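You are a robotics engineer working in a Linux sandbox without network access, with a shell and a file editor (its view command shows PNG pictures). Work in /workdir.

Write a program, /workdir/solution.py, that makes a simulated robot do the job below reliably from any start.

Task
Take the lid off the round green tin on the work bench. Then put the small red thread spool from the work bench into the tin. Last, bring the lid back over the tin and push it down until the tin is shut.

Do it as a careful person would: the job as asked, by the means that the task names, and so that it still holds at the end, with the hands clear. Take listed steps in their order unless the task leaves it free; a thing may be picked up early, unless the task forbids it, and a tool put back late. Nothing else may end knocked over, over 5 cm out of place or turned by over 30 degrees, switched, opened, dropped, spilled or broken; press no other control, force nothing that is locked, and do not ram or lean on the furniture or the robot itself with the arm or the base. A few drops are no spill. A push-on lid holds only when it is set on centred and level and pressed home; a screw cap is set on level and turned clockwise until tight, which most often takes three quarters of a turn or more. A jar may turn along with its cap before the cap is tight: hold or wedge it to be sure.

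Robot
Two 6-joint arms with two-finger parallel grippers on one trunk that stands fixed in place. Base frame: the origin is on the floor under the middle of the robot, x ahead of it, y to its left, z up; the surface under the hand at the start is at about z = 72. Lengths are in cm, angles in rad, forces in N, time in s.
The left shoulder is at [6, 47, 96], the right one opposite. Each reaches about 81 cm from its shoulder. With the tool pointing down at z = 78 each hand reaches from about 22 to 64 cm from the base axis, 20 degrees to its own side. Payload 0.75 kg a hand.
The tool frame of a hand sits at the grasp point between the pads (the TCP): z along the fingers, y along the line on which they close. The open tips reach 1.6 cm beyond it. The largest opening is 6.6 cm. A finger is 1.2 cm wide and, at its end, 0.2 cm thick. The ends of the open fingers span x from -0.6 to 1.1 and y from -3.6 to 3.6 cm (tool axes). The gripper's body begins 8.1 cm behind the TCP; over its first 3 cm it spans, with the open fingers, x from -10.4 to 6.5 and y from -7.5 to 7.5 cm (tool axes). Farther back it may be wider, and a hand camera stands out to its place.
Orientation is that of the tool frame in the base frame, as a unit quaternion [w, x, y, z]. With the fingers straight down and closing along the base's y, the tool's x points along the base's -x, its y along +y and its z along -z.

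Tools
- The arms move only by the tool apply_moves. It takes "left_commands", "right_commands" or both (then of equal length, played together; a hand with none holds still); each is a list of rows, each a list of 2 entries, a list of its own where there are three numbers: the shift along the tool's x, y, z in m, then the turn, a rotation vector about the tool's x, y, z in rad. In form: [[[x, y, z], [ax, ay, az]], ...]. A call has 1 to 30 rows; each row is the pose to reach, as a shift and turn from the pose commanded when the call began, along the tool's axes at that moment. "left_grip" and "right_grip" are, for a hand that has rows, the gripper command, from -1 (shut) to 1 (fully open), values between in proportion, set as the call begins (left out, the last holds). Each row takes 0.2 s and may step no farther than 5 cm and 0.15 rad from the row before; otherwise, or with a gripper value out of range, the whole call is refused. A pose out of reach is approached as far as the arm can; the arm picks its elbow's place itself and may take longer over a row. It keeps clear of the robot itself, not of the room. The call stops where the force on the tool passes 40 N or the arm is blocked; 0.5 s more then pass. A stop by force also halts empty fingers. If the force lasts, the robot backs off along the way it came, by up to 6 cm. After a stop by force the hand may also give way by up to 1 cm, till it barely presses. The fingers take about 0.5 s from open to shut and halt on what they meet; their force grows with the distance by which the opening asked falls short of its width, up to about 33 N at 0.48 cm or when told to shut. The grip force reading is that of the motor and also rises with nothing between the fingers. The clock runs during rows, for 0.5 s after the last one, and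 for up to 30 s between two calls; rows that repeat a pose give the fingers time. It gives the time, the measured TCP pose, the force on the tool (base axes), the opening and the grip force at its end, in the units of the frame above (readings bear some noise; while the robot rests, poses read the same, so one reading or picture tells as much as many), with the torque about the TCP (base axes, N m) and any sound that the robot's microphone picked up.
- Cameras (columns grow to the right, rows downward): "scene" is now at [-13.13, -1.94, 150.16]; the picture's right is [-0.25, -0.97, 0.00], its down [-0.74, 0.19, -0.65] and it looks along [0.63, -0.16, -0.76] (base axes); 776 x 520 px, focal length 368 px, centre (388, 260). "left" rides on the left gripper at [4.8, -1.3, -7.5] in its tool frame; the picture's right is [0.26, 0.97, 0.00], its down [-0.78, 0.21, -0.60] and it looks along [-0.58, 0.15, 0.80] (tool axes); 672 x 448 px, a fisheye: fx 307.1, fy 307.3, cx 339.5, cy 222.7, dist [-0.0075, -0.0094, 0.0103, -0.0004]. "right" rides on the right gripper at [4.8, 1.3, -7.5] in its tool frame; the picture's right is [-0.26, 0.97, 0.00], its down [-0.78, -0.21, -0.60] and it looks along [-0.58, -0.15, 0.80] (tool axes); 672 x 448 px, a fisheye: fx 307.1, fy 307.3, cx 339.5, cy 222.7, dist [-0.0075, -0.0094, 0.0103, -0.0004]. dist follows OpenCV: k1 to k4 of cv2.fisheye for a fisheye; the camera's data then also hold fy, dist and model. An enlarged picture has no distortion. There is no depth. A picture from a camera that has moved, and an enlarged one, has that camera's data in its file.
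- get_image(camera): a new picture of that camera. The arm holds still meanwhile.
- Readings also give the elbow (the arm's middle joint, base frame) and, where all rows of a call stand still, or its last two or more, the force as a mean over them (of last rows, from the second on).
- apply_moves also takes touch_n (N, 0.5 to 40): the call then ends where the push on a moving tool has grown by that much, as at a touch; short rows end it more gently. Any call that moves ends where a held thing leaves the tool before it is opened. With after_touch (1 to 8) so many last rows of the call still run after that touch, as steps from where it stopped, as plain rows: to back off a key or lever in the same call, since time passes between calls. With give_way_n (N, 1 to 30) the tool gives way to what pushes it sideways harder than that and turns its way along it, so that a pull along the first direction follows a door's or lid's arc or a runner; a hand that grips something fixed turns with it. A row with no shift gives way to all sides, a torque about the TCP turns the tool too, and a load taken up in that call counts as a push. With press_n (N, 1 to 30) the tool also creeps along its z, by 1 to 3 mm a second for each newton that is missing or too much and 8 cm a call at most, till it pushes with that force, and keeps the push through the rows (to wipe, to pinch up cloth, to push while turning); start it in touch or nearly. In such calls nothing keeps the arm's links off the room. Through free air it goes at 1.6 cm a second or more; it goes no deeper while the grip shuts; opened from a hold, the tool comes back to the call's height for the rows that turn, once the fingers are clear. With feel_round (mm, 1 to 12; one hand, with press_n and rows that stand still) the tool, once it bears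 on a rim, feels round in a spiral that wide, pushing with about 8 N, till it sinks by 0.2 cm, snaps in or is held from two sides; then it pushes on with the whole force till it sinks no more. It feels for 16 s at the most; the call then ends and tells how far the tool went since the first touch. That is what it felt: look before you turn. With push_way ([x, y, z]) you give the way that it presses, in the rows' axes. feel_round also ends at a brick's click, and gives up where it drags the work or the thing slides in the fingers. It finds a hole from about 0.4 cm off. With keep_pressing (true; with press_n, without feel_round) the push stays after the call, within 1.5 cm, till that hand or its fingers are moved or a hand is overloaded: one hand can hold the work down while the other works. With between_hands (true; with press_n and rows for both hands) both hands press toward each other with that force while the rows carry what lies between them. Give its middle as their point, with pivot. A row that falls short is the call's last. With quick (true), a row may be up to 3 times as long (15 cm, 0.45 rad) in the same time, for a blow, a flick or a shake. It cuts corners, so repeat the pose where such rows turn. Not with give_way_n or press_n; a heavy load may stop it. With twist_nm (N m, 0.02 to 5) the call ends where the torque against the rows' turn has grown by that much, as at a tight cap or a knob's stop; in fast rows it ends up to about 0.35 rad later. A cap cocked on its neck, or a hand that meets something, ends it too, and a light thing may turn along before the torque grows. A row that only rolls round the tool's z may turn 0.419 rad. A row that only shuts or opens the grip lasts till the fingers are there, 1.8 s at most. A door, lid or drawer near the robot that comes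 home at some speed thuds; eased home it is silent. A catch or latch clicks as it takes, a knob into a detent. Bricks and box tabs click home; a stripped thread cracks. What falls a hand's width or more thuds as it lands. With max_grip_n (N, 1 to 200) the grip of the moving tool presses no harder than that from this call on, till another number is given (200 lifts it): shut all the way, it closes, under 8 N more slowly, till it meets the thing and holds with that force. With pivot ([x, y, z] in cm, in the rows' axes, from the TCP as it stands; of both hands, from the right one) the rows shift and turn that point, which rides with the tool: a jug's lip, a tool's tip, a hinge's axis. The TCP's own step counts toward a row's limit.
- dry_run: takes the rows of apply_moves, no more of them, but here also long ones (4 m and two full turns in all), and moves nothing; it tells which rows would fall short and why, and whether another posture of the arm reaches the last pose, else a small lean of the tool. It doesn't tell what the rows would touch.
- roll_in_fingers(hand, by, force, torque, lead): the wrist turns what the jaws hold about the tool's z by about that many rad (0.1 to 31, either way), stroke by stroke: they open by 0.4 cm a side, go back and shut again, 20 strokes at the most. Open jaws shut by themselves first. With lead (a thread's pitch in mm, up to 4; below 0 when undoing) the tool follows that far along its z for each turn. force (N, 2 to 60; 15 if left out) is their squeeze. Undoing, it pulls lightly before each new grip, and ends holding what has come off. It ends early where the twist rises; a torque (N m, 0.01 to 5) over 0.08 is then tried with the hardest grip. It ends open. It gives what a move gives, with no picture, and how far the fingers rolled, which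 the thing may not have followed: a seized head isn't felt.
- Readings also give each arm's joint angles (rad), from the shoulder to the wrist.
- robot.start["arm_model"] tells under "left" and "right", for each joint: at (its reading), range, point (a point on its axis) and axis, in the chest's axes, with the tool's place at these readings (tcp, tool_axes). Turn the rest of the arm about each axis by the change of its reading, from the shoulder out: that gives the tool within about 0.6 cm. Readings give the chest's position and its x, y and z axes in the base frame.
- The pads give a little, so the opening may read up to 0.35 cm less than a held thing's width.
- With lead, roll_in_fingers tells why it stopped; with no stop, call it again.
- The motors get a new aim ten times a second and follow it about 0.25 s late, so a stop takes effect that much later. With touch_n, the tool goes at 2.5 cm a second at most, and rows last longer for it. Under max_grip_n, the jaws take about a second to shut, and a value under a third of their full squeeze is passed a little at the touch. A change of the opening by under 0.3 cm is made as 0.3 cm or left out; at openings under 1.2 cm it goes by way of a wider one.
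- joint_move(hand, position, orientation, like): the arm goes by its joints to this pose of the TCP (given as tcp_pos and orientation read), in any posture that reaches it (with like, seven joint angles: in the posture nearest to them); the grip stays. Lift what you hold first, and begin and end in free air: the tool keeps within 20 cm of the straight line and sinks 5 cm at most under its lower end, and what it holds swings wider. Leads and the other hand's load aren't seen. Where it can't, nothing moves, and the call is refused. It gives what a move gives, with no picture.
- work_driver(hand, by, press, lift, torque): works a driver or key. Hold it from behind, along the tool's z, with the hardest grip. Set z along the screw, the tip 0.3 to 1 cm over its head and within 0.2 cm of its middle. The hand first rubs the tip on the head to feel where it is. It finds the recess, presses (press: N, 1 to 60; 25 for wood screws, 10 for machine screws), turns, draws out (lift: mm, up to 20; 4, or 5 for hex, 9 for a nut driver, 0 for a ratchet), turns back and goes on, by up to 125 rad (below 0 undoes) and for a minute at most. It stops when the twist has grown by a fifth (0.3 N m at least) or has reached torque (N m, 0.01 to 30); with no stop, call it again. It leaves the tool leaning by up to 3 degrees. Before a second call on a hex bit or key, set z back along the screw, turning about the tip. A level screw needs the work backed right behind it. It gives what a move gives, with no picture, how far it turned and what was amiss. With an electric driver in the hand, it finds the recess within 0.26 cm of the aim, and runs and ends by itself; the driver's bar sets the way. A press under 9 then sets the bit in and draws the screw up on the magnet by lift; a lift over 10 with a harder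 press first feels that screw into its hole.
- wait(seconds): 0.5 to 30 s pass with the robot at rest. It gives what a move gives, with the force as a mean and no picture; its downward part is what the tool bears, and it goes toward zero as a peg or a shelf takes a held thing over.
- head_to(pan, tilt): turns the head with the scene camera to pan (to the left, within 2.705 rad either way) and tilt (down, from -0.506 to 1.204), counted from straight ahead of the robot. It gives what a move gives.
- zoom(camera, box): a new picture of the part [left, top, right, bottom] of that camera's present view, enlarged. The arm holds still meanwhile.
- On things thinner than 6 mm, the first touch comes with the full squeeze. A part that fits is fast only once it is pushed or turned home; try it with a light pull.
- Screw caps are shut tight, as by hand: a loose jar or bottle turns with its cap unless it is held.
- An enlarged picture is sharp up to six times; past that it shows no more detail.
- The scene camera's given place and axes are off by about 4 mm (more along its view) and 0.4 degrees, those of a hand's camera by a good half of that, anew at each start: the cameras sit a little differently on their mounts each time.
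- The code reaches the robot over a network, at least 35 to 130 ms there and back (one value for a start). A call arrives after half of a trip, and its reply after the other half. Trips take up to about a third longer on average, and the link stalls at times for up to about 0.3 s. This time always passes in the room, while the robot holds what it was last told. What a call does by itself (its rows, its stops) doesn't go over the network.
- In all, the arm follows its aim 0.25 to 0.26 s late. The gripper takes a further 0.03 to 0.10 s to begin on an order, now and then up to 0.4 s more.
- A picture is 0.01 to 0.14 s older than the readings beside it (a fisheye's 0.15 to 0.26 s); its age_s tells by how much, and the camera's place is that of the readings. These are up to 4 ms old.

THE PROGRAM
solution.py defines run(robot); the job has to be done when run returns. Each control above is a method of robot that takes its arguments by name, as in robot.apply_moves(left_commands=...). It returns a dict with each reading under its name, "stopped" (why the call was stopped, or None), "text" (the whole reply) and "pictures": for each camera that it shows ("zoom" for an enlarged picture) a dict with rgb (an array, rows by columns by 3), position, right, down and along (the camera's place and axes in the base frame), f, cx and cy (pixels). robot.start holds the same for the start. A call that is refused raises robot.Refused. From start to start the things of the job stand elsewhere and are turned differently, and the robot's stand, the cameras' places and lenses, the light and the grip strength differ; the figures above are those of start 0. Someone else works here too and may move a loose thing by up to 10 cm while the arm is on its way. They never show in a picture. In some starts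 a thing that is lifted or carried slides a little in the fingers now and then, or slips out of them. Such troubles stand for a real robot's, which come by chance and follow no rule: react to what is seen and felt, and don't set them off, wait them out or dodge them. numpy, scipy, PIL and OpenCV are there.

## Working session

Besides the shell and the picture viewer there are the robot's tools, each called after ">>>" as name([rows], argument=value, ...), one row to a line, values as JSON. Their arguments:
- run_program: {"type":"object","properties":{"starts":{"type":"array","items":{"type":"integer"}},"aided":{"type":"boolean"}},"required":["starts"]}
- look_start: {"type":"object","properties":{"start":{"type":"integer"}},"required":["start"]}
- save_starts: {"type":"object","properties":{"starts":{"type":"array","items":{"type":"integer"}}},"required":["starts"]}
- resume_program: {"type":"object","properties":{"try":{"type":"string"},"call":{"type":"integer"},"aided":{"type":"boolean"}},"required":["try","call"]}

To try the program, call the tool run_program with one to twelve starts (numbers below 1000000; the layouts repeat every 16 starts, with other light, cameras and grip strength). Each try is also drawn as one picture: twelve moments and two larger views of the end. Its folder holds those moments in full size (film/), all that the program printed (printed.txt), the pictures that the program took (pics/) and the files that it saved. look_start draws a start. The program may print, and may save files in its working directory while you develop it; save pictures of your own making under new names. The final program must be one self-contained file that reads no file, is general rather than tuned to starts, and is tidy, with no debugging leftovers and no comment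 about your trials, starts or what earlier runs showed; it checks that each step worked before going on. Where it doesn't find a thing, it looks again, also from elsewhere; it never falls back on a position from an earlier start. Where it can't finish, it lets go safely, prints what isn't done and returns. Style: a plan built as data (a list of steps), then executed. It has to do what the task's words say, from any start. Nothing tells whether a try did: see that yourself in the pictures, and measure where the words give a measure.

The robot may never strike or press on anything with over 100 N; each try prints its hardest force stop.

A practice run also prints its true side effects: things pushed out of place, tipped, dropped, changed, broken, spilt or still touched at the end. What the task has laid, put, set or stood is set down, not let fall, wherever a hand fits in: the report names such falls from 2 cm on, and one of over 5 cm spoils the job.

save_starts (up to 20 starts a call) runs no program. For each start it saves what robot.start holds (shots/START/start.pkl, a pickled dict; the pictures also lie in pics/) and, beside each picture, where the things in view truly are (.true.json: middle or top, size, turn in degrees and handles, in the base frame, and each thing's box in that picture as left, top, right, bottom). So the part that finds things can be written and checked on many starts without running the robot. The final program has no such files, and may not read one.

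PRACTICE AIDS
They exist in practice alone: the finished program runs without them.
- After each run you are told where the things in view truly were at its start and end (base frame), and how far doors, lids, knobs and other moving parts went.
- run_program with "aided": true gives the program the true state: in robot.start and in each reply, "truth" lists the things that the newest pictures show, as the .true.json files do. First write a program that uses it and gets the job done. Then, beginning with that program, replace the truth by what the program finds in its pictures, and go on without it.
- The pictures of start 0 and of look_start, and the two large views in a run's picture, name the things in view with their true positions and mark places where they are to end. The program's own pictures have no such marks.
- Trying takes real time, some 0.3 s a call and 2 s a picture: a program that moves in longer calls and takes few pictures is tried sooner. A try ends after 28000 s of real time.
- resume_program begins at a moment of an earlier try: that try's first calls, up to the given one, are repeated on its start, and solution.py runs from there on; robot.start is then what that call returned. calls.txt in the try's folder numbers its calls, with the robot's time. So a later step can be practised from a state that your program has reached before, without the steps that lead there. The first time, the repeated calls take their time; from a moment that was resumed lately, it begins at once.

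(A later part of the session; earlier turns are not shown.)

View /tmp/m0.png

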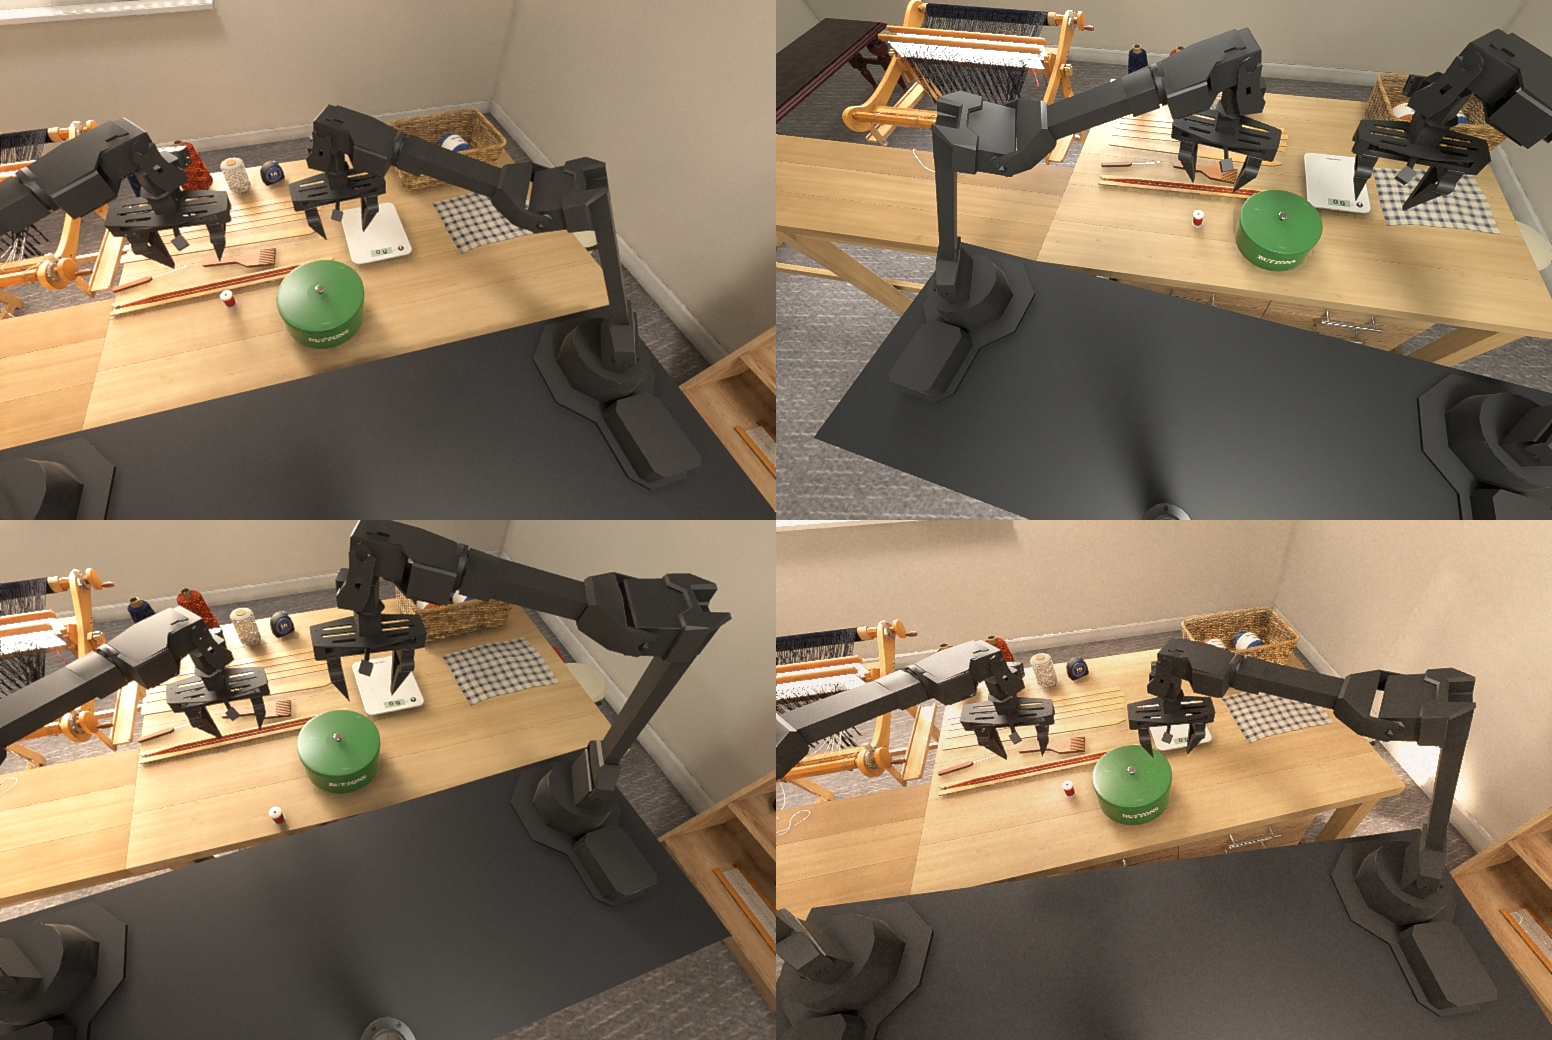

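View /tmp/m1.png

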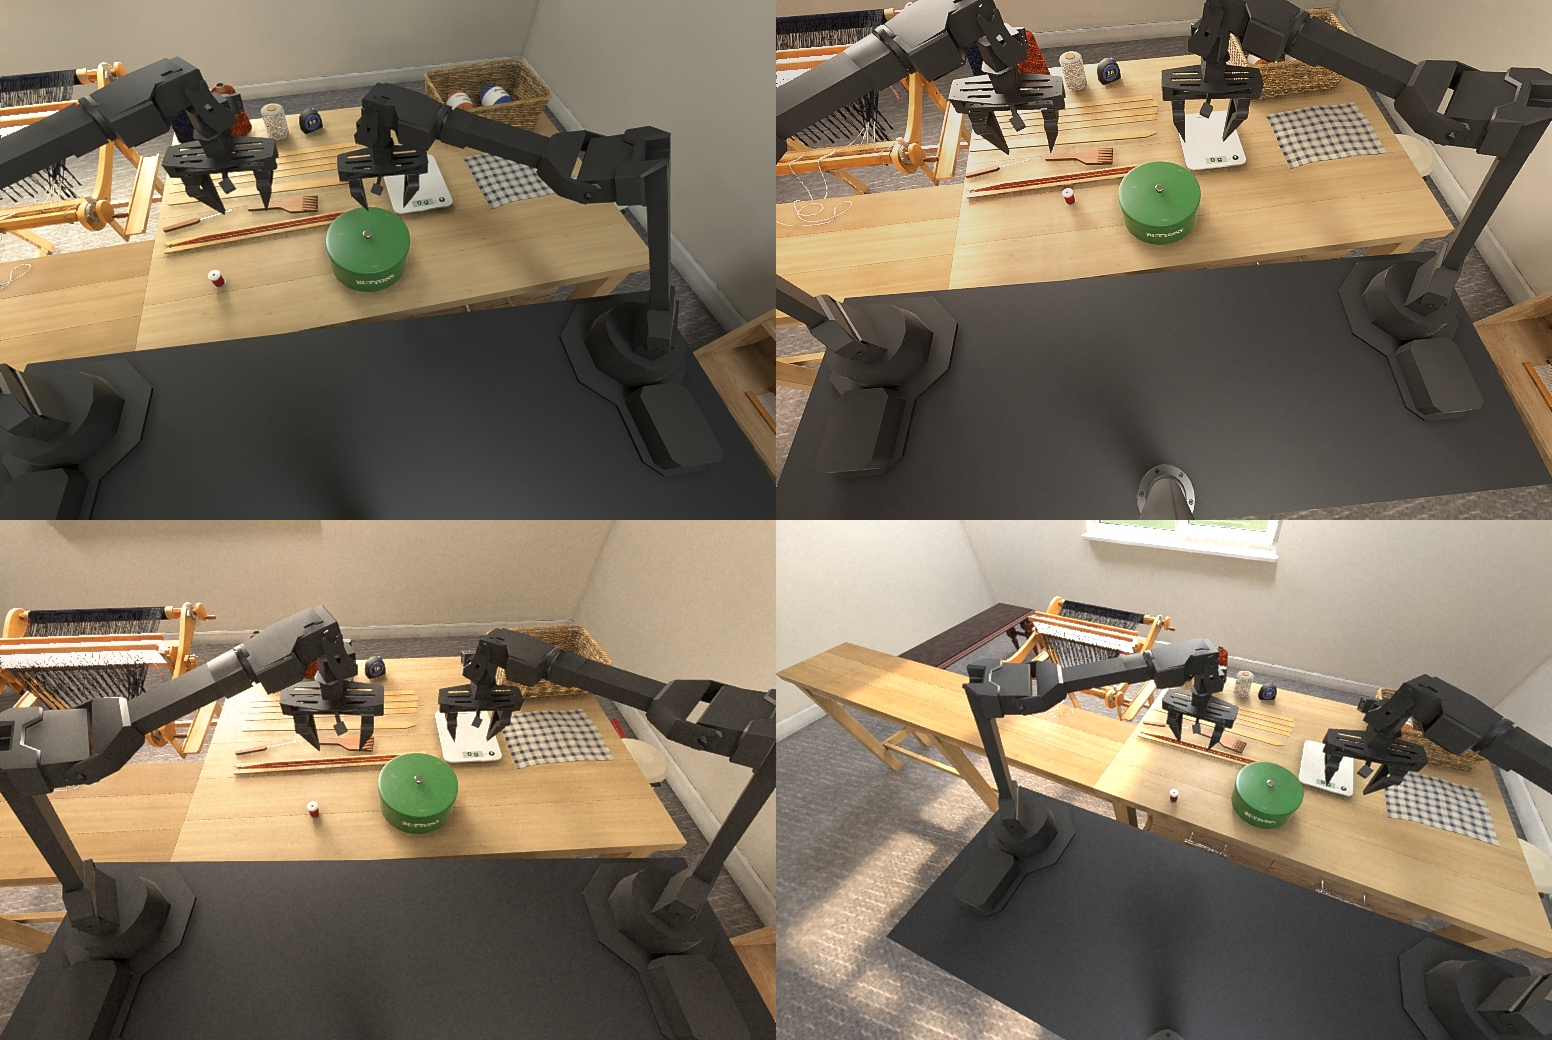

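View /tmp/m2.png

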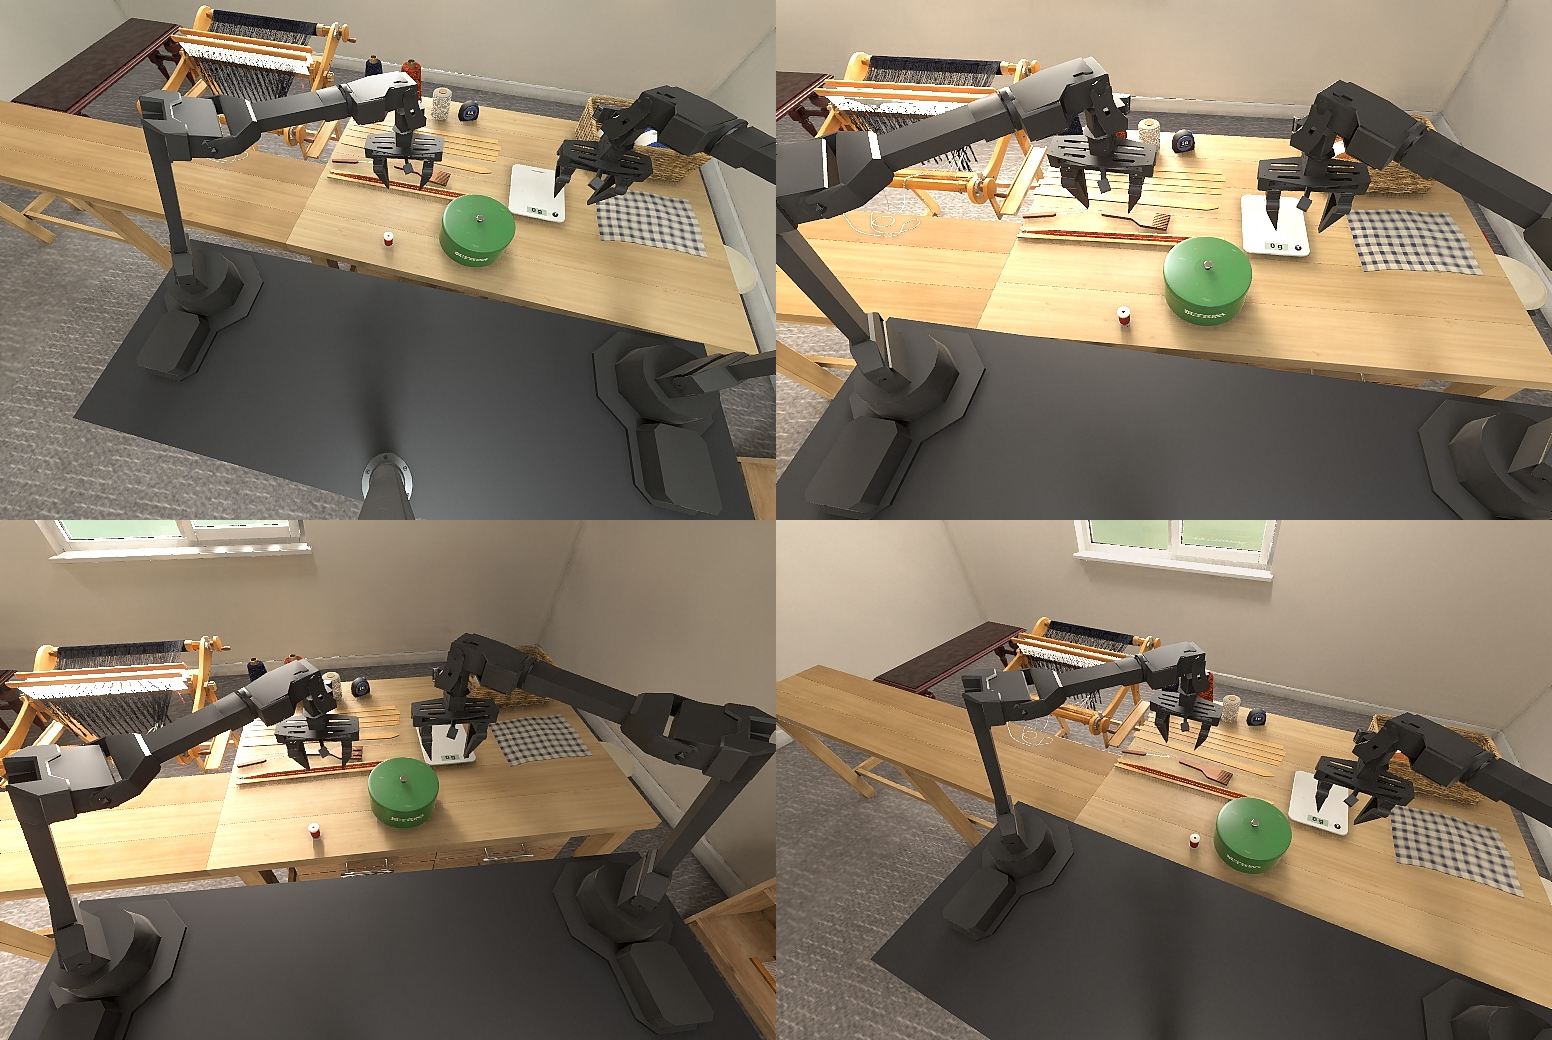

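View /tmp/m3.png

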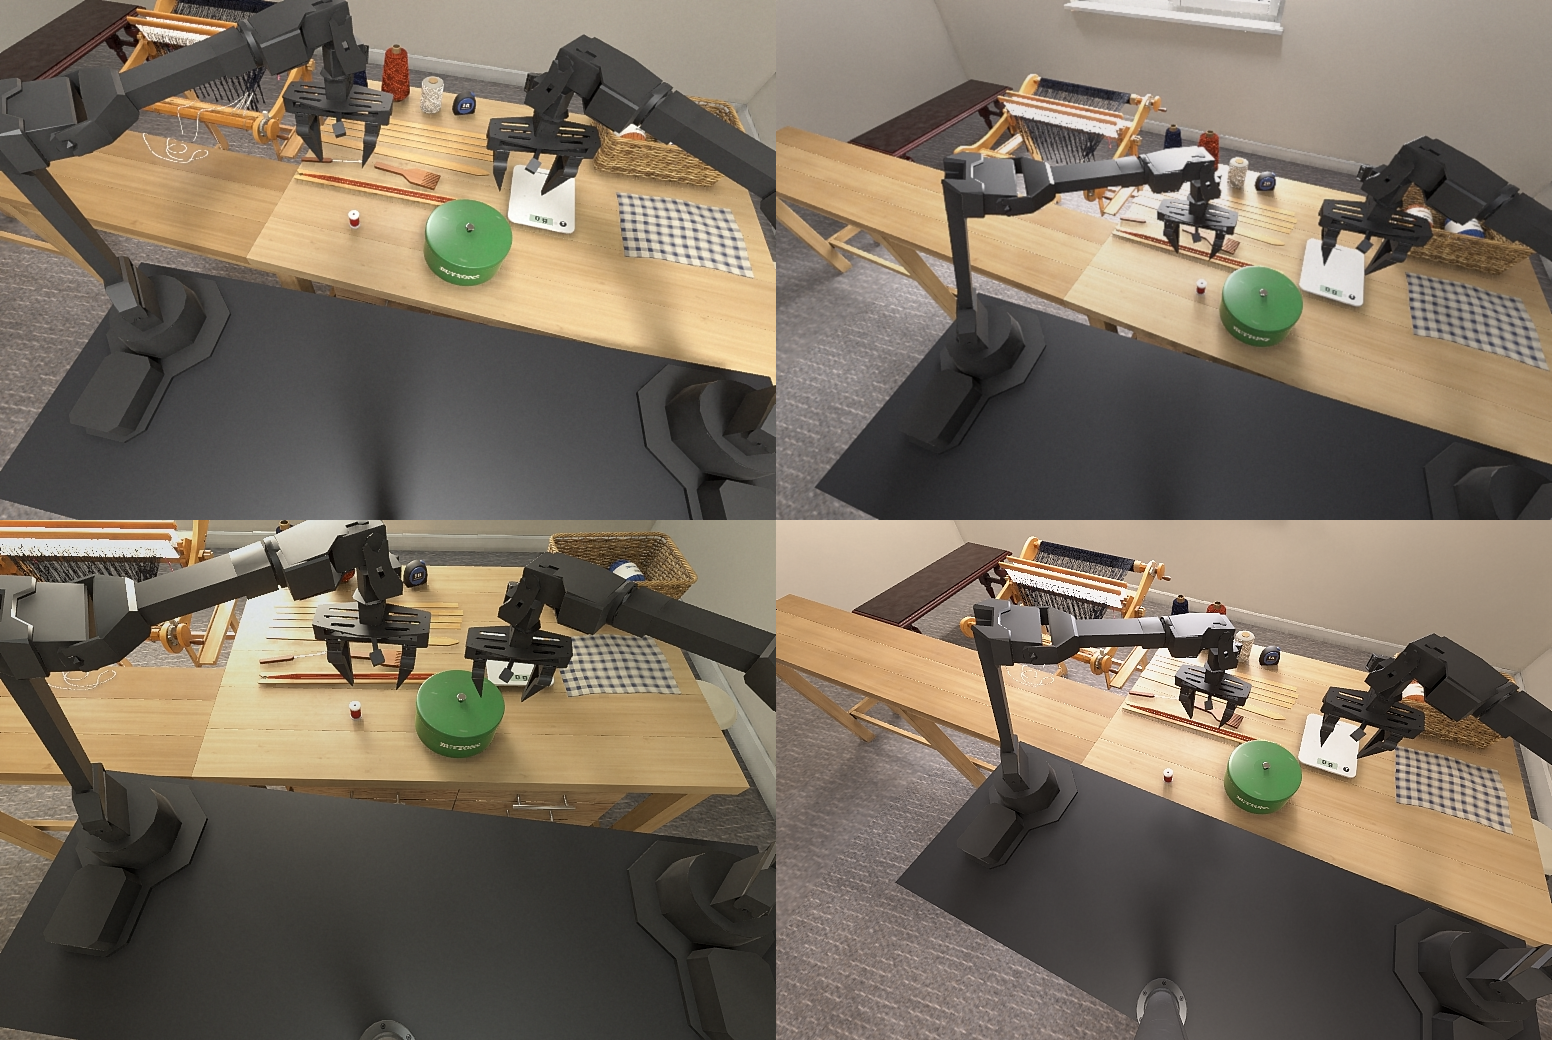

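```bash
cd /workdir; cat > solution.py <<'E'
import numpy as np
def proj(p,X):
    d=np.array(X)-p['position']
    return p['cx']+p['f']*(d@p['right'])/(d@p['along']), p['cy']+p['f']*(d@p['down'])/(d@p['along'])
def run(robot):
    s=robot.start
    print(s.keys())
    print(s['truth'])
    p=s['pictures']['scene']
    T={t['name']:t for t in s['truth']}
    for name,h in (('lid',65),('lid',20),('thread spool',20)):
        u,v=proj(p,T[name]['centre'])
        r=robot.zoom(camera='scene',box=[u-h*1.2,v-h*0.8,u+h*1.2,v+h*0.9])
        print(r['text'])
        print({k:(v if k!='rgb' else v.shape) for k,v in r['pictures']['zoom'].items()})
    u,v=proj(p,s['right_tcp_pos'])
    r=robot.zoom(camera='scene',box=[u-80,v-80,u+80,v+40])
    r=robot.zoom(camera='right',box=[300,10,530,180])
    print({k:(v if k!='rgb' else v.shape) for k,v in r['pictures']['zoom'].items()})
    r=robot.apply_moves(right_commands=[[[0,0,0],[0,0,0]]]*4,right_grip=-1)
    print(r['text'], r.keys(), r['pictures'].keys())
    r=robot.get_image(camera='right')
    print(r['text'], r.keys(), r['pictures'].keys())
    u,v=proj(p,s['right_tcp_pos'])
    r=robot.zoom(camera='scene',box=[u-80,v-80,u+80,v+40])
    r=robot.dry_run(right_commands=[[[0,0,0.25],[0,0,0]],[[-0.4,0,0.25],[0,0,0]]])
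    print(r)
    r=robot.head_to(pan=0,tilt=0.9)
    print(r['text'], r.keys(), r['pictures'].keys())
    r=robot.wait(seconds=0.5)
    print(r['text'], r.keys(), r['pictures'].keys())
E
```

```text
(no output)
```

>>> run_program(starts=[0], aided=true)

```text
start 0: the program ran to its end; ended at 5 s after 11 calls; force stops 0; side effects: none; picture: runs/002_start0/film.png
truly, at the start (base frame, cm): biscuit tin middle [38.2, 0.7, 76.2], turned -90.0 degrees; thread spool middle [46.4, 23.2, 74.1], turned 87.0 degrees; lid middle [38.2, 0.7, 80.8], turned -90.0 degrees; kitchen scale tare button middle [52.7, -22.7, 73.9], slid to -0.0 (shut 0.0, open 0.2); long wound shuttle middle [52.5, 23.8, 72.7], turned -88.0 degrees; kitchen scale middle [61.3, -17.1, 72.9], turned -90.0 degrees
truly, at the end (base frame, cm): biscuit tin middle [38.2, 0.7, 76.2], turned -90.0 degrees; thread spool middle [46.4, 23.2, 74.1], turned 87.0 degrees; lid middle [38.2, 0.7, 80.8], turned -90.0 degrees; kitchen scale tare button middle [52.7, -22.7, 73.9], slid to -0.0 (shut 0.0, open 0.2); long wound shuttle middle [52.5, 23.8, 72.7], turned -88.0 degrees; kitchen scale middle [61.3, -17.1, 72.9], turned -90.0 degrees
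truly, parts that move: kitchen scale tare button slides from 0 (shut) to 2 (open) mm: -0 at the start, -0 to -0 on the way, -0 at the end
': -90.0, 'tilt': 0, 'foot_top_z': [72.0, 73.8]}], 'pictures': {}}
t: 4.2
left_tcp_pos: [30.67, 17.81, 106.9]
left_orientation: [-0.003, 0.0, 1.0, 0.005]
left_contact_force: [-1.1, 1.5, -1.6]
left_torque: [-0.09, 0.1, -0.03]
left_opening: 6.6
left_gripper_force: 0.1
left_joint angles: [0.869, 0.086, 0.0, 1.435, -0.002, 1.634, 0.869]
left_elbow: [11.52, 40.51, 125.4]
right_tcp_pos: [34.75, -6.74, 103.82]
right_orientation: [-0.005, -0.002, 1.0, -0.006]
right_contact_force: [3.5, 4.5, 3.8]
right_torque: [-0.28, 0.15, -0.06]
right_opening: 0.0
right_gripper_force: 25.8
right_joint angles: [0.949, 0.525, 0.0, 0.885, 0.002, 1.749, 0.946]
right_elbow: [17.7, -30.6, 119.01]
chest position: [-0.01, 0.01, 96.01]
chest axes: [[1.0, 0.0, 0.0], [0.0, 1.0, 0.0], [0.0, 0.0, 1.0]]
head pan, tilt: [0.0, 0.902] dict_keys(['stopped', 'text', 't', 'left_tcp_pos', 'left_orientation', 'left_contact_force', 'left_torque', 'left_opening', 'left_gripper_force', 'left_joint angles', 'left_elbow', 'right_tcp_pos', 'right_orientation', 'right_contact_force', 'right_torque', 'right_opening', 'right_gripper_force', 'right_joint angles', 'right_elbow', 'chest position', 'chest axes', 'head pan, tilt', 'truth', 'pictures']) dict_keys([])
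t: 5.3
left_tcp_pos: [30.67, 17.81, 106.9]
left_orientation: [-0.003, 0.0, 1.0, 0.005]
left_contact_force: [-1.0, 2.1, -1.0]
left_mean force: [-1.06, 2.15, -1.52]
left_torque: [-0.1, 0.07, -0.02]
left_opening: 6.6
left_gripper_force: 0.0
left_joint angles: [0.869, 0.086, 0.0, 1.435, -0.002, 1.634, 0.869]
left_elbow: [11.52, 40.51, 125.4]
right_tcp_pos: [34.75, -6.74, 103.82]
right_orientation: [-0.005, -0.002, 1.0, -0.006]
right_contact_force: [2.3, 4.7, 3.0]
right_mean force: [3.01, 4.71, 3.54]
right_torque: [-0.29, 0.17, 0.03]
right_opening: 0.0
right_gripper_force: 25.9
right_joint angles: [0.949, 0.525, 0.0, 0.885, 0.002, 1.749, 0.946]
right_elbow: [17.7, -30.6, 119.01]
chest position: [-0.01, 0.01, 96.01]
chest axes: [[1.0, 0.0, 0.0], [0.0, 1.0, 0.0], [0.0, 0.0, 1.0]]
head pan, tilt: [0.0, 0.902] dict_keys(['stopped', 'text', 't', 'left_tcp_pos', 'left_orientation', 'left_contact_force', 'left_mean force', 'left_torque', 'left_opening', 'left_gripper_force', 'left_joint angles', 'left_elbow', 'right_tcp_pos', 'right_orientation', 'right_contact_force', 'right_mean force', 'right_torque', 'right_opening', 'right_gripper_force', 'right_joint angles', 'right_elbow', 'chest position', 'chest axes', 'head pan, tilt', 'truth', 'pictures']) dict_keys([])
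```

```bash
cd /workdir; ls -R runs/002_start0; cat runs/002_start0/calls.txt; cut -c1-700 runs/002_start0/printed.txt | grep -v -E '^(left_|chest|head)' | head -80
```

```text
runs/002_start0:
calls.txt
film
film.png
pics
printed.txt
solution.py

runs/002_start0/film:
00_0s.png
01_0s.png
02_0s.png
03_5s.png
04_5s.png
05_5s.png
06_5s.png
07_5s.png
08_5s.png
09_5s.png
10_5s.png
11_5s.png

runs/002_start0/pics:
000_left.json
000_left.png
000_right.json
000_right.png
000_scene.json
000_scene.png
001_zoom.json
001_zoom.png
002_zoom.json
002_zoom.png
003_zoom.json
003_zoom.png
004_zoom.json
004_zoom.png
005_zoom.json
005_zoom.png
007_right.json
007_right.png
008_zoom.json
008_zoom.png
1 0.1 s zoom
2 0.2 s zoom
3 0.4 s zoom
4 0.5 s zoom
5 0.7 s zoom
6 2.5 s apply_moves
7 2.6 s get_image
8 2.8 s zoom
9 2.9 s dry_run
10 4.2 s head_to
11 5.3 s wait
dict_keys(['stopped', 'text', 't', 'left_tcp_pos', 'left_orientation', 'left_contact_force', 'left_torque', 'left_opening', 'left_gripper_force', 'left_joint angles', 'left_elbow', 'right_tcp_pos', 'right_orientation', 'right_contact_force', 'right_torque', 'right_opening', 'right_gripper_force', 'right_joint angles', 'right_elbow', 'chest position', 'chest axes', 'head pan, tilt', 'truth', 'pictures', 'arm_model'])
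[{'name': 'biscuit tin', 'centre': [38.2, 0.7, 76.2], 'size': [19.6, 19.6, 8.5], 'yaw': -90.0, 'tilt': 0, 'foot_top_z': [72.0, 80.5]}, {'name': 'thread spool', 'centre': [46.4, 23.2, 74.1], 'size': [2.8, 2.8, 4.3], 'yaw': 87.0, 'tilt': 0, 'foot_top_z': [72.0, 76.3]}, {'name': 'lid', 'centre': [38.2, 0.7, 80.8], 'size': [20.2, 20.2, 3.4], 'yaw': -90.0, 'tilt': 0, 'foot_top_z': [79.1, 82.5], 'handles': [[38.2, 0.7, 82.0]]}, {'name': 'kitchen scale tare button', 'centre': [52.7, -22.7, 73.9], 'handles': [[52.7, -22.7, 74.1]], 'moves': 'slides', 'axis': [0.0, 0.0, -1.0], 'now': -0.0, 'shut_open': [0.0, 0.2]}, {'name': 'long wound shuttle', 'centre': [52.5, 23.8, 72.7], 'size': [56.0, 3.8, 1.5], 
4.71 times; it has an f, cx and cy of its own
{'position': array([-13.13,  -1.94, 150.16]), 'right': array([-0.2481, -0.9687,  0.    ]), 'down': array([-0.7389,  0.1892, -0.6467]), 'along': array([ 0.6265, -0.1604, -0.7627]), 'f': 1732.9, 'cx': 700.9, 'cy': 92.7, 'age_s': 0.036, 'rgb': (520, 776, 3)}
15.30 times; it has an f, cx and cy of its own
{'position': array([-13.13,  -1.94, 150.16]), 'right': array([-0.2481, -0.9687,  0.    ]), 'down': array([-0.7389,  0.1892, -0.6467]), 'along': array([ 0.6265, -0.1604, -0.7627]), 'f': 5632.0, 'cx': 1405.1, 'cy': -249.3, 'age_s': 0.033, 'rgb': (520, 776, 3)}
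15.30 times; it has an f, cx and cy of its own
{'position': array([-13.13,  -1.94, 150.16]), 'right': array([-0.2481, -0.9687,  0.    ]), 'down': array([-0.7389,  0.1892, -0.6467]), 'along': array([ 0.6265, -0.1604, -0.7627]), 'f': 5632.0, 'cx': 2801.4, 'cy': -370.1, 'age_s': 0.016, 'rgb': (520, 776, 3)}
{'position': array([ 30.23,  -5.34, 111.44]), 'right': array([ 0.2525,  0.9675, -0.0137]), 'down': array([ 0.7817, -0.1957,  0.5922]), 'along': array([ 0.5703, -0.1603, -0.8057]), 'f': 632.5, 'cx': 98.8, 'cy': 700.1, 'age_s': 0.232, 'rgb': (672, 672, 3)}
t: 2.5
right_tcp_pos: [34.75, -6.74, 103.82]
right_orientation: [-0.005, -0.002, 1.0, -0.006]
right_contact_force: [3.1, 4.8, 3.3]
right_mean force: [3.41, 4.9, 3.63]
right_torque: [-0.31, 0.13, -0.03]
right_opening: 0.0
right_gripper_force: 25.6
right_joint angles: [0.949, 0.525, 0.0, 0.885, 0.002, 1.749, 0.946]
right_elbow: [17.7, -30.6, 119.01]
right joints allow a turn about the tool's z of: [2.094, -4.014]
taken dict_keys(['stopped', 'text', 'taken', 'truth', 'pictures']) dict_keys(['right'])
{'stopped': None, 'text': 'right hand would fall short: row 2 (row 2: joint 2 at its end (1 is at the shoulder); short by 23.8 cm and 0.0 rad; no clear posture reaches the last pose from here)', 'right hand would fall short': 'row 2 (row 2: joint 2 at its end (1 is at the shoulder); short by 23.8 cm and 0.0 rad; no clear posture reaches the last pose from here)', 'truth': [{'name': 'biscuit tin', 'centre': [38.2, 0.7, 76.2], 'size': [19.6, 19.6, 8.5], 'yaw': -90.0, 'tilt': 0, 'foot_top_z': [72.0, 80.5]}, {'name': 'thread spool', 'centre': [46.4, 23.2, 74.1], 'size': [2.8, 2.8, 4.3], 'yaw': 87.0, 'tilt': 0, 'foot_top_z': [72.0, 76.3]}, {'name': 'lid', 'centre': [38.2, 0.7, 80.8], 'size': [20.
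t: 4.2
right_tcp_pos: [34.75, -6.74, 103.82]
right_orientation: [-0.005, -0.002, 1.0, -0.006]
right_contact_force: [3.5, 4.5, 3.8]
right_torque: [-0.28, 0.15, -0.06]
right_opening: 0.0
right_gripper_force: 25.8
right_joint angles: [0.949, 0.525, 0.0, 0.885, 0.002, 1.749, 0.946]
right_elbow: [17.7, -30.6, 119.01]
t: 5.3
right_tcp_pos: [34.75, -6.74, 103.82]
right_orientation: [-0.005, -0.002, 1.0, -0.006]
right_contact_force: [2.3, 4.7, 3.0]
right_mean force: [3.01, 4.71, 3.54]
right_torque: [-0.29, 0.17, 0.03]
right_opening: 0.0
right_gripper_force: 25.9
right_joint angles: [0.949, 0.525, 0.0, 0.885, 0.002, 1.749, 0.946]
right_elbow: [17.7, -30.6, 119.01]
```

```bash
cd /workdir; cat > mont.py <<'E'
import sys
from PIL import Image, ImageDraw
def mont(files,out,cols=2,w=776):
    ims=[Image.open(f).convert('RGB') for f in files]
    ims=[i.resize((w,int(i.height*w/i.width)),Image.LANCZOS) for i in ims]
    rows=[ims[i:i+cols] for i in range(0,len(ims),cols)]
    H=sum(max(i.height for i in r) for r in rows)
    im=Image.new('RGB',(w*cols,H)); y=0;k=0
    d=ImageDraw.Draw(im)
    for r in rows:
        for j,i in enumerate(r):
            im.paste(i,(j*w,y)); d.text((j*w+3,y+3),'/'.join(files[k].split('/')[-3:]),fill=(0,255,255));k+=1
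        y+=max(i.height for i in r)
    im.save(out)
if __name__=='__main__':
    mont(sys.argv[4:],sys.argv[1],int(sys.argv[2]),int(sys.argv[3]))
E
P=runs/002_start0/pics; python3 mont.py /tmp/m.png 3 600 $P/001_zoom.png $P/002_zoom.png $P/003_zoom.png $P/004_zoom.png $P/008_zoom.png $P/007_right.png
```

```text
(no output)
```

View /tmp/m.png

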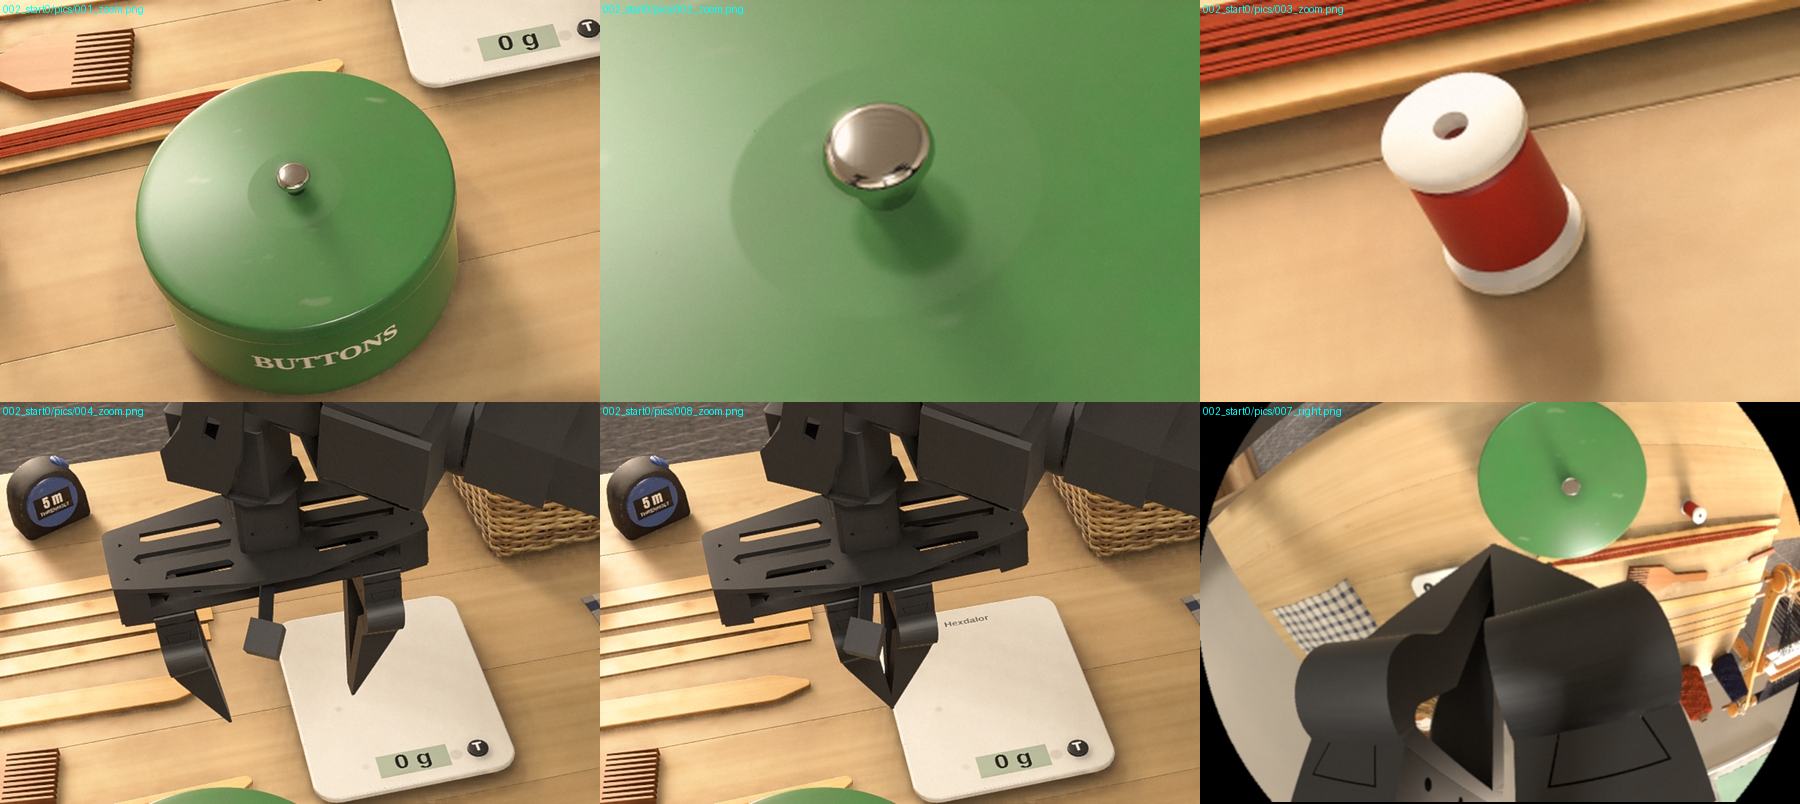

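```bash
cd /workdir; cat > lib0.py <<'E'
import numpy as np, cv2, pickle
from scipy.spatial.transform import Rotation as Rot
np.set_printoptions(precision=2,suppress=True,linewidth=160)
DOWN=np.array([[-1.,0,0],[0,1,0],[0,0,-1]])
def down(yaw=0.): return Rot.from_rotvec([0,0,yaw]).as_matrix()@DOWN
def q2R(q): return Rot.from_quat([q[1],q[2],q[3],q[0]]).as_matrix()
def proj(p,X):
    d=np.array(X,float)-p['position']
    x,y,z=d@p['right'],d@p['down'],d@p['along']
    if p.get('model')=='fisheye':
        r=np.hypot(x,y); th=np.arctan2(r,z); k=p['dist']
        td=th*(1+k[0]*th**2+k[1]*th**4+k[2]*th**6+k[3]*th**8)
        return np.stack([p['cx']+p['f']*td*x/r,p['cy']+p['fy']*td*y/r],-1)
    return np.stack([p['cx']+p['f']*x/z, p['cy']+p['f']*y/z],-1)
class Bot:
    def __init__(s,robot):
        s.r=robot; s.last=dict(robot.start); s.log=[]
    def upd(s,r):
        s.last.update(r); return r
    def pos(s,h): return np.array(s.last[h+'_tcp_pos'],float)
    def R(s,h): return q2R(s.last[h+'_orientation'])
    def show(s,h,tag=''):
        L=s.last
        print(tag,h,'t',L['t'],'p',s.pos(h),'rv',np.degrees(Rot.from_matrix(s.R(h)@DOWN.T).as_rotvec()),'F',L[h+'_contact_force'],'T',L[h+'_torque'],'o',L[h+'_opening'],L[h+'_gripper_force'],'stop',L['stopped'], [l for l in L['text'].split('\n') if not l.startswith(('t:','left_','right_','chest','head','right joints','left joints'))])
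    def rel(s,h,d,rv=(0,0,0),step=3.0,hold=0,**kw):
        R=s.R(h); d=R.T@np.array(d,float); rv=R.T@np.array(rv,float)
        n=int(max(1,np.ceil(np.linalg.norm(d)/step),np.ceil(np.linalg.norm(rv)/0.12)))
        rows=[[list(d*min(i,n)/n/100),list(rv*min(i,n)/n)] for i in range(1,n+1+hold)]
        if 'grip' in kw: kw[h+'_grip']=kw.pop('grip')
        return s.upd(s.r.apply_moves(**{h+'_commands':rows},**kw))
    def go(s,h,p,R=None,**kw):
        rv=(0,0,0) if R is None else Rot.from_matrix(R@s.R(h).T).as_rotvec()
        return s.rel(h,np.array(p)-s.pos(h),rv,**kw)
    def pic(s,c,tag=''):
        r=s.r.get_image(camera=c); p=r['pictures'][c]
        s.log.append((tag,p,{k:v for k,v in s.last.items() if k!='pictures'},r.get('truth'))); s.truth=r.get('truth'); return p
    def zoom(s,c,box,tag=''):
        r=s.r.zoom(camera=c,box=[float(b) for b in box]); p=r['pictures']['zoom']
        s.log.append((tag,p,{k:v for k,v in s.last.items() if k!='pictures'},r.get('truth'))); s.truth=r.get('truth'); return p
    def zoomat(s,cam,X,h,tag='',c='scene'):
        u,v=proj(cam,X); return s.zoom(c,[u-h*1.49,v-h,u+h*1.49,v+h],tag)
    def T(s): return {t['name']:t for t in s.last['truth']}
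    def pt(s):
        print('    truth',[(t['name'],t['centre'],t.get('tilt'),t.get('yaw')) for t in s.last['truth'] if t['name'] in ('lid','biscuit tin','thread spool')])
    def save(s): pickle.dump(s.log,open('log.pkl','wb'))
E
cat > exp.py <<'E'
def run(robot):
    b=Bot(robot); T=b.T(); k=np.array(T['lid']['centre']); sc=robot.start['pictures']['scene']
    b.go('left',[30,32,100],down()); b.show('left')
    for z in (100,95,90,87,85):
        b.go('right',[k[0],k[1],z],down()); b.show('right',z)
        b.go('right',[k[0],k[1],z],down()); b.show('right',z)
        p=b.pic('right',f'z{z}'); print('pred knob',proj(p,[k[0],k[1],82.5]))
    b.zoomat(sc,[k[0],k[1],82],60)
    for i in range(6):
        b.rel('right',[0.1,0,0]); b.show('right','dx')
    for i in range(6):
        b.rel('right',[-0.1,0,0]); b.show('right','-dx')
    for i in range(6):
        b.rel('right',[0,0.1,0]); b.show('right','dy')
    for i in range(6):
        b.rel('right',[0,-0.1,0]); b.show('right','-dy')
    for i in range(6):
        b.rel('right',[0,0,0.1]); b.show('right','dz')
    b.save()
E
cat lib0.py exp.py > solution.py
```

```text
(no output)
```

>>> run_program(starts=[0], aided=true)

```text
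start 0: the program ran to its end; ended at 37 s after 47 calls; force stops 0; side effects: none; picture: runs/003_start0/film.png
truly, at the start (base frame, cm): biscuit tin middle [38.2, 0.7, 76.2], turned -90.0 degrees; thread spool middle [46.4, 23.2, 74.1], turned 87.0 degrees; lid middle [38.2, 0.7, 80.8], turned -90.0 degrees; kitchen scale tare button middle [52.7, -22.7, 73.9], slid to -0.0 (shut 0.0, open 0.2); long wound shuttle middle [52.5, 23.8, 72.7], turned -88.0 degrees; kitchen scale middle [61.3, -17.1, 72.9], turned -90.0 degrees
truly, at the end (base frame, cm): biscuit tin middle [38.2, 0.7, 76.2], turned -90.0 degrees; thread spool middle [46.4, 23.2, 74.1], turned 87.0 degrees; lid middle [38.2, 0.7, 80.8], turned -90.0 degrees; long wound shuttle middle [52.5, 23.8, 72.7], turned -88.0 degrees; kitchen scale tare button middle [52.7, -22.7, 73.9], slid to -0.0 (shut 0.0, open 0.2); kitchen scale middle [61.3, -17.1, 72.9], turned -90.0 degrees; weaving comb middle [60.7, 21.1, 72.5], turned -97.0 degrees; pick-up stick middle [68.2, 25.3, 72.2], turned -92.0 degrees; threading hook middle [59.9, 43.7, 72.4], turned -78.0 degrees; warp stick middle [73.8, 24.9, 72.1], turned -89.0 degrees
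truly, parts that move: kitchen scale tare button slides from 0 (shut) to 2 (open) mm: -0 at the start, -0 to -0 on the way, -0 at the end
  84.15] rv [-0.8   0.34 -0.23] F [3.0, 3.9, -0.1] T [-0.05, 0.04, 0.01] o 6.6 0.1 stop None []
-dx right t 22.5 p [38.28  0.41 83.97] rv [-1.03  0.57 -0.23] F [10.4, 15.2, 2.6] T [-0.26, 0.21, 0.02] o 6.6 0.1 stop None []
dy right t 23.3 p [38.17  0.48 83.98] rv [-1.03  0.57 -0.23] F [2.0, 2.8, 0.1] T [-0.05, 0.04, 0.07] o 6.6 0.0 stop None []
dy right t 24.1 p [38.15  0.5  83.98] rv [-1.03  0.57 -0.23] F [-4.1, -7.5, -0.6] T [0.1, -0.08, 0.07] o 6.6 0.1 stop None []
dy right t 25.0 p [38.18  0.61 84.22] rv [-0.8   0.46 -0.23] F [-14.3, -22.8, -1.2] T [0.26, -0.19, 0.04] o 6.6 0.1 stop None []
dy right t 25.8 p [38.21  0.76 84.46] rv [-0.57  0.34 -0.23] F [-16.4, -24.5, -1.3] T [0.26, -0.18, 0.02] o 6.6 0.0 stop None []
dy right t 26.6 p [38.22  0.88 84.58] rv [-0.46  0.23 -0.23] F [-17.1, -25.6, -1.3] T [0.26, -0.19, 0.04] o 6.6 0.1 stop None []
dy right t 27.4 p [38.27  0.97 84.59] rv [-0.46  0.23 -0.23] F [-17.3, -26.9, -1.3] T [0.3, -0.2, 0.05] o 6.6 0.0 stop None []
-dy right t 28.2 p [38.27  0.97 84.59] rv [-0.46  0.23 -0.23] F [-16.6, -26.1, -1.7] T [0.3, -0.21, 0.06] o 6.6 0.0 stop None []
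-dy right t 29.1 p [38.28  0.98 84.58] rv [-0.46  0.23 -0.23] F [3.7, 4.7, 3.8] T [-0.27, 0.19, 0.03] o 6.6 0.1 stop None []
-dy right t 29.9 p [38.19  0.9  84.36] rv [-0.57  0.34 -0.23] F [7.5, 10.8, 3.3] T [-0.26, 0.19, 0.04] o 6.6 0.1 stop None []
-dy right t 30.7 p [38.11  0.81 84.04] rv [-0.92  0.46 -0.23] F [9.5, 14.7, 3.1] T [-0.3, 0.18, -0.01] o 6.6 0.1 stop None []
-dy right t 31.6 p [38.03  0.64 83.69] rv [-1.15  0.69 -0.23] F [10.5, 19.0, 1.2] T [-0.22, 0.24, 0.0] o 6.6 0.0 stop None []
-dy right t 32.4 p [38.04  0.55 83.51] rv [-1.26  0.8  -0.23] F [13.2, 19.0, 0.2] T [-0.31, 0.18, -0.05] o 6.6 0.1 stop None []
dz right t 33.2 p [38.01  0.49 83.42] rv [-1.38  0.8  -0.23] F [13.6, 20.9, 0.5] T [-0.2, 0.15, -0.01] o 6.6 0.1 stop None []
dz right t 34.0 p [38.02  0.47 83.41] rv [-1.49  0.92 -0.23] F [0.7, 3.3, -3.1] T [0.27, -0.16, 0.0] o 6.6 0.0 stop None []
dz right t 34.9 p [38.04  0.45 83.41] rv [-1.49  0.92 -0.23] F [13.8, 22.1, -1.0] T [0.07, 0.0, -0.04] o 6.6 0.0 stop None []
dz right t 35.7 p [38.    0.41 83.41] rv [-1.6   1.03 -0.23] F [2.3, 3.0, -2.7] T [0.33, -0.19, -0.05] o 6.6 0.1 stop None []
dz right t 36.5 p [37.99  0.4  83.41] rv [-1.72  1.03 -0.23] F [3.7, 7.1, -4.0] T [0.32, -0.2, -0.04] o 6.6 0.1 stop None []
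dz right t 37.4 p [37.96  0.34 83.43] rv [-1.83  1.15 -0.23] F [-1.5, 0.1, -4.5] T [0.29, -0.2, -0.02] o 6.6 0.2 stop None []
```

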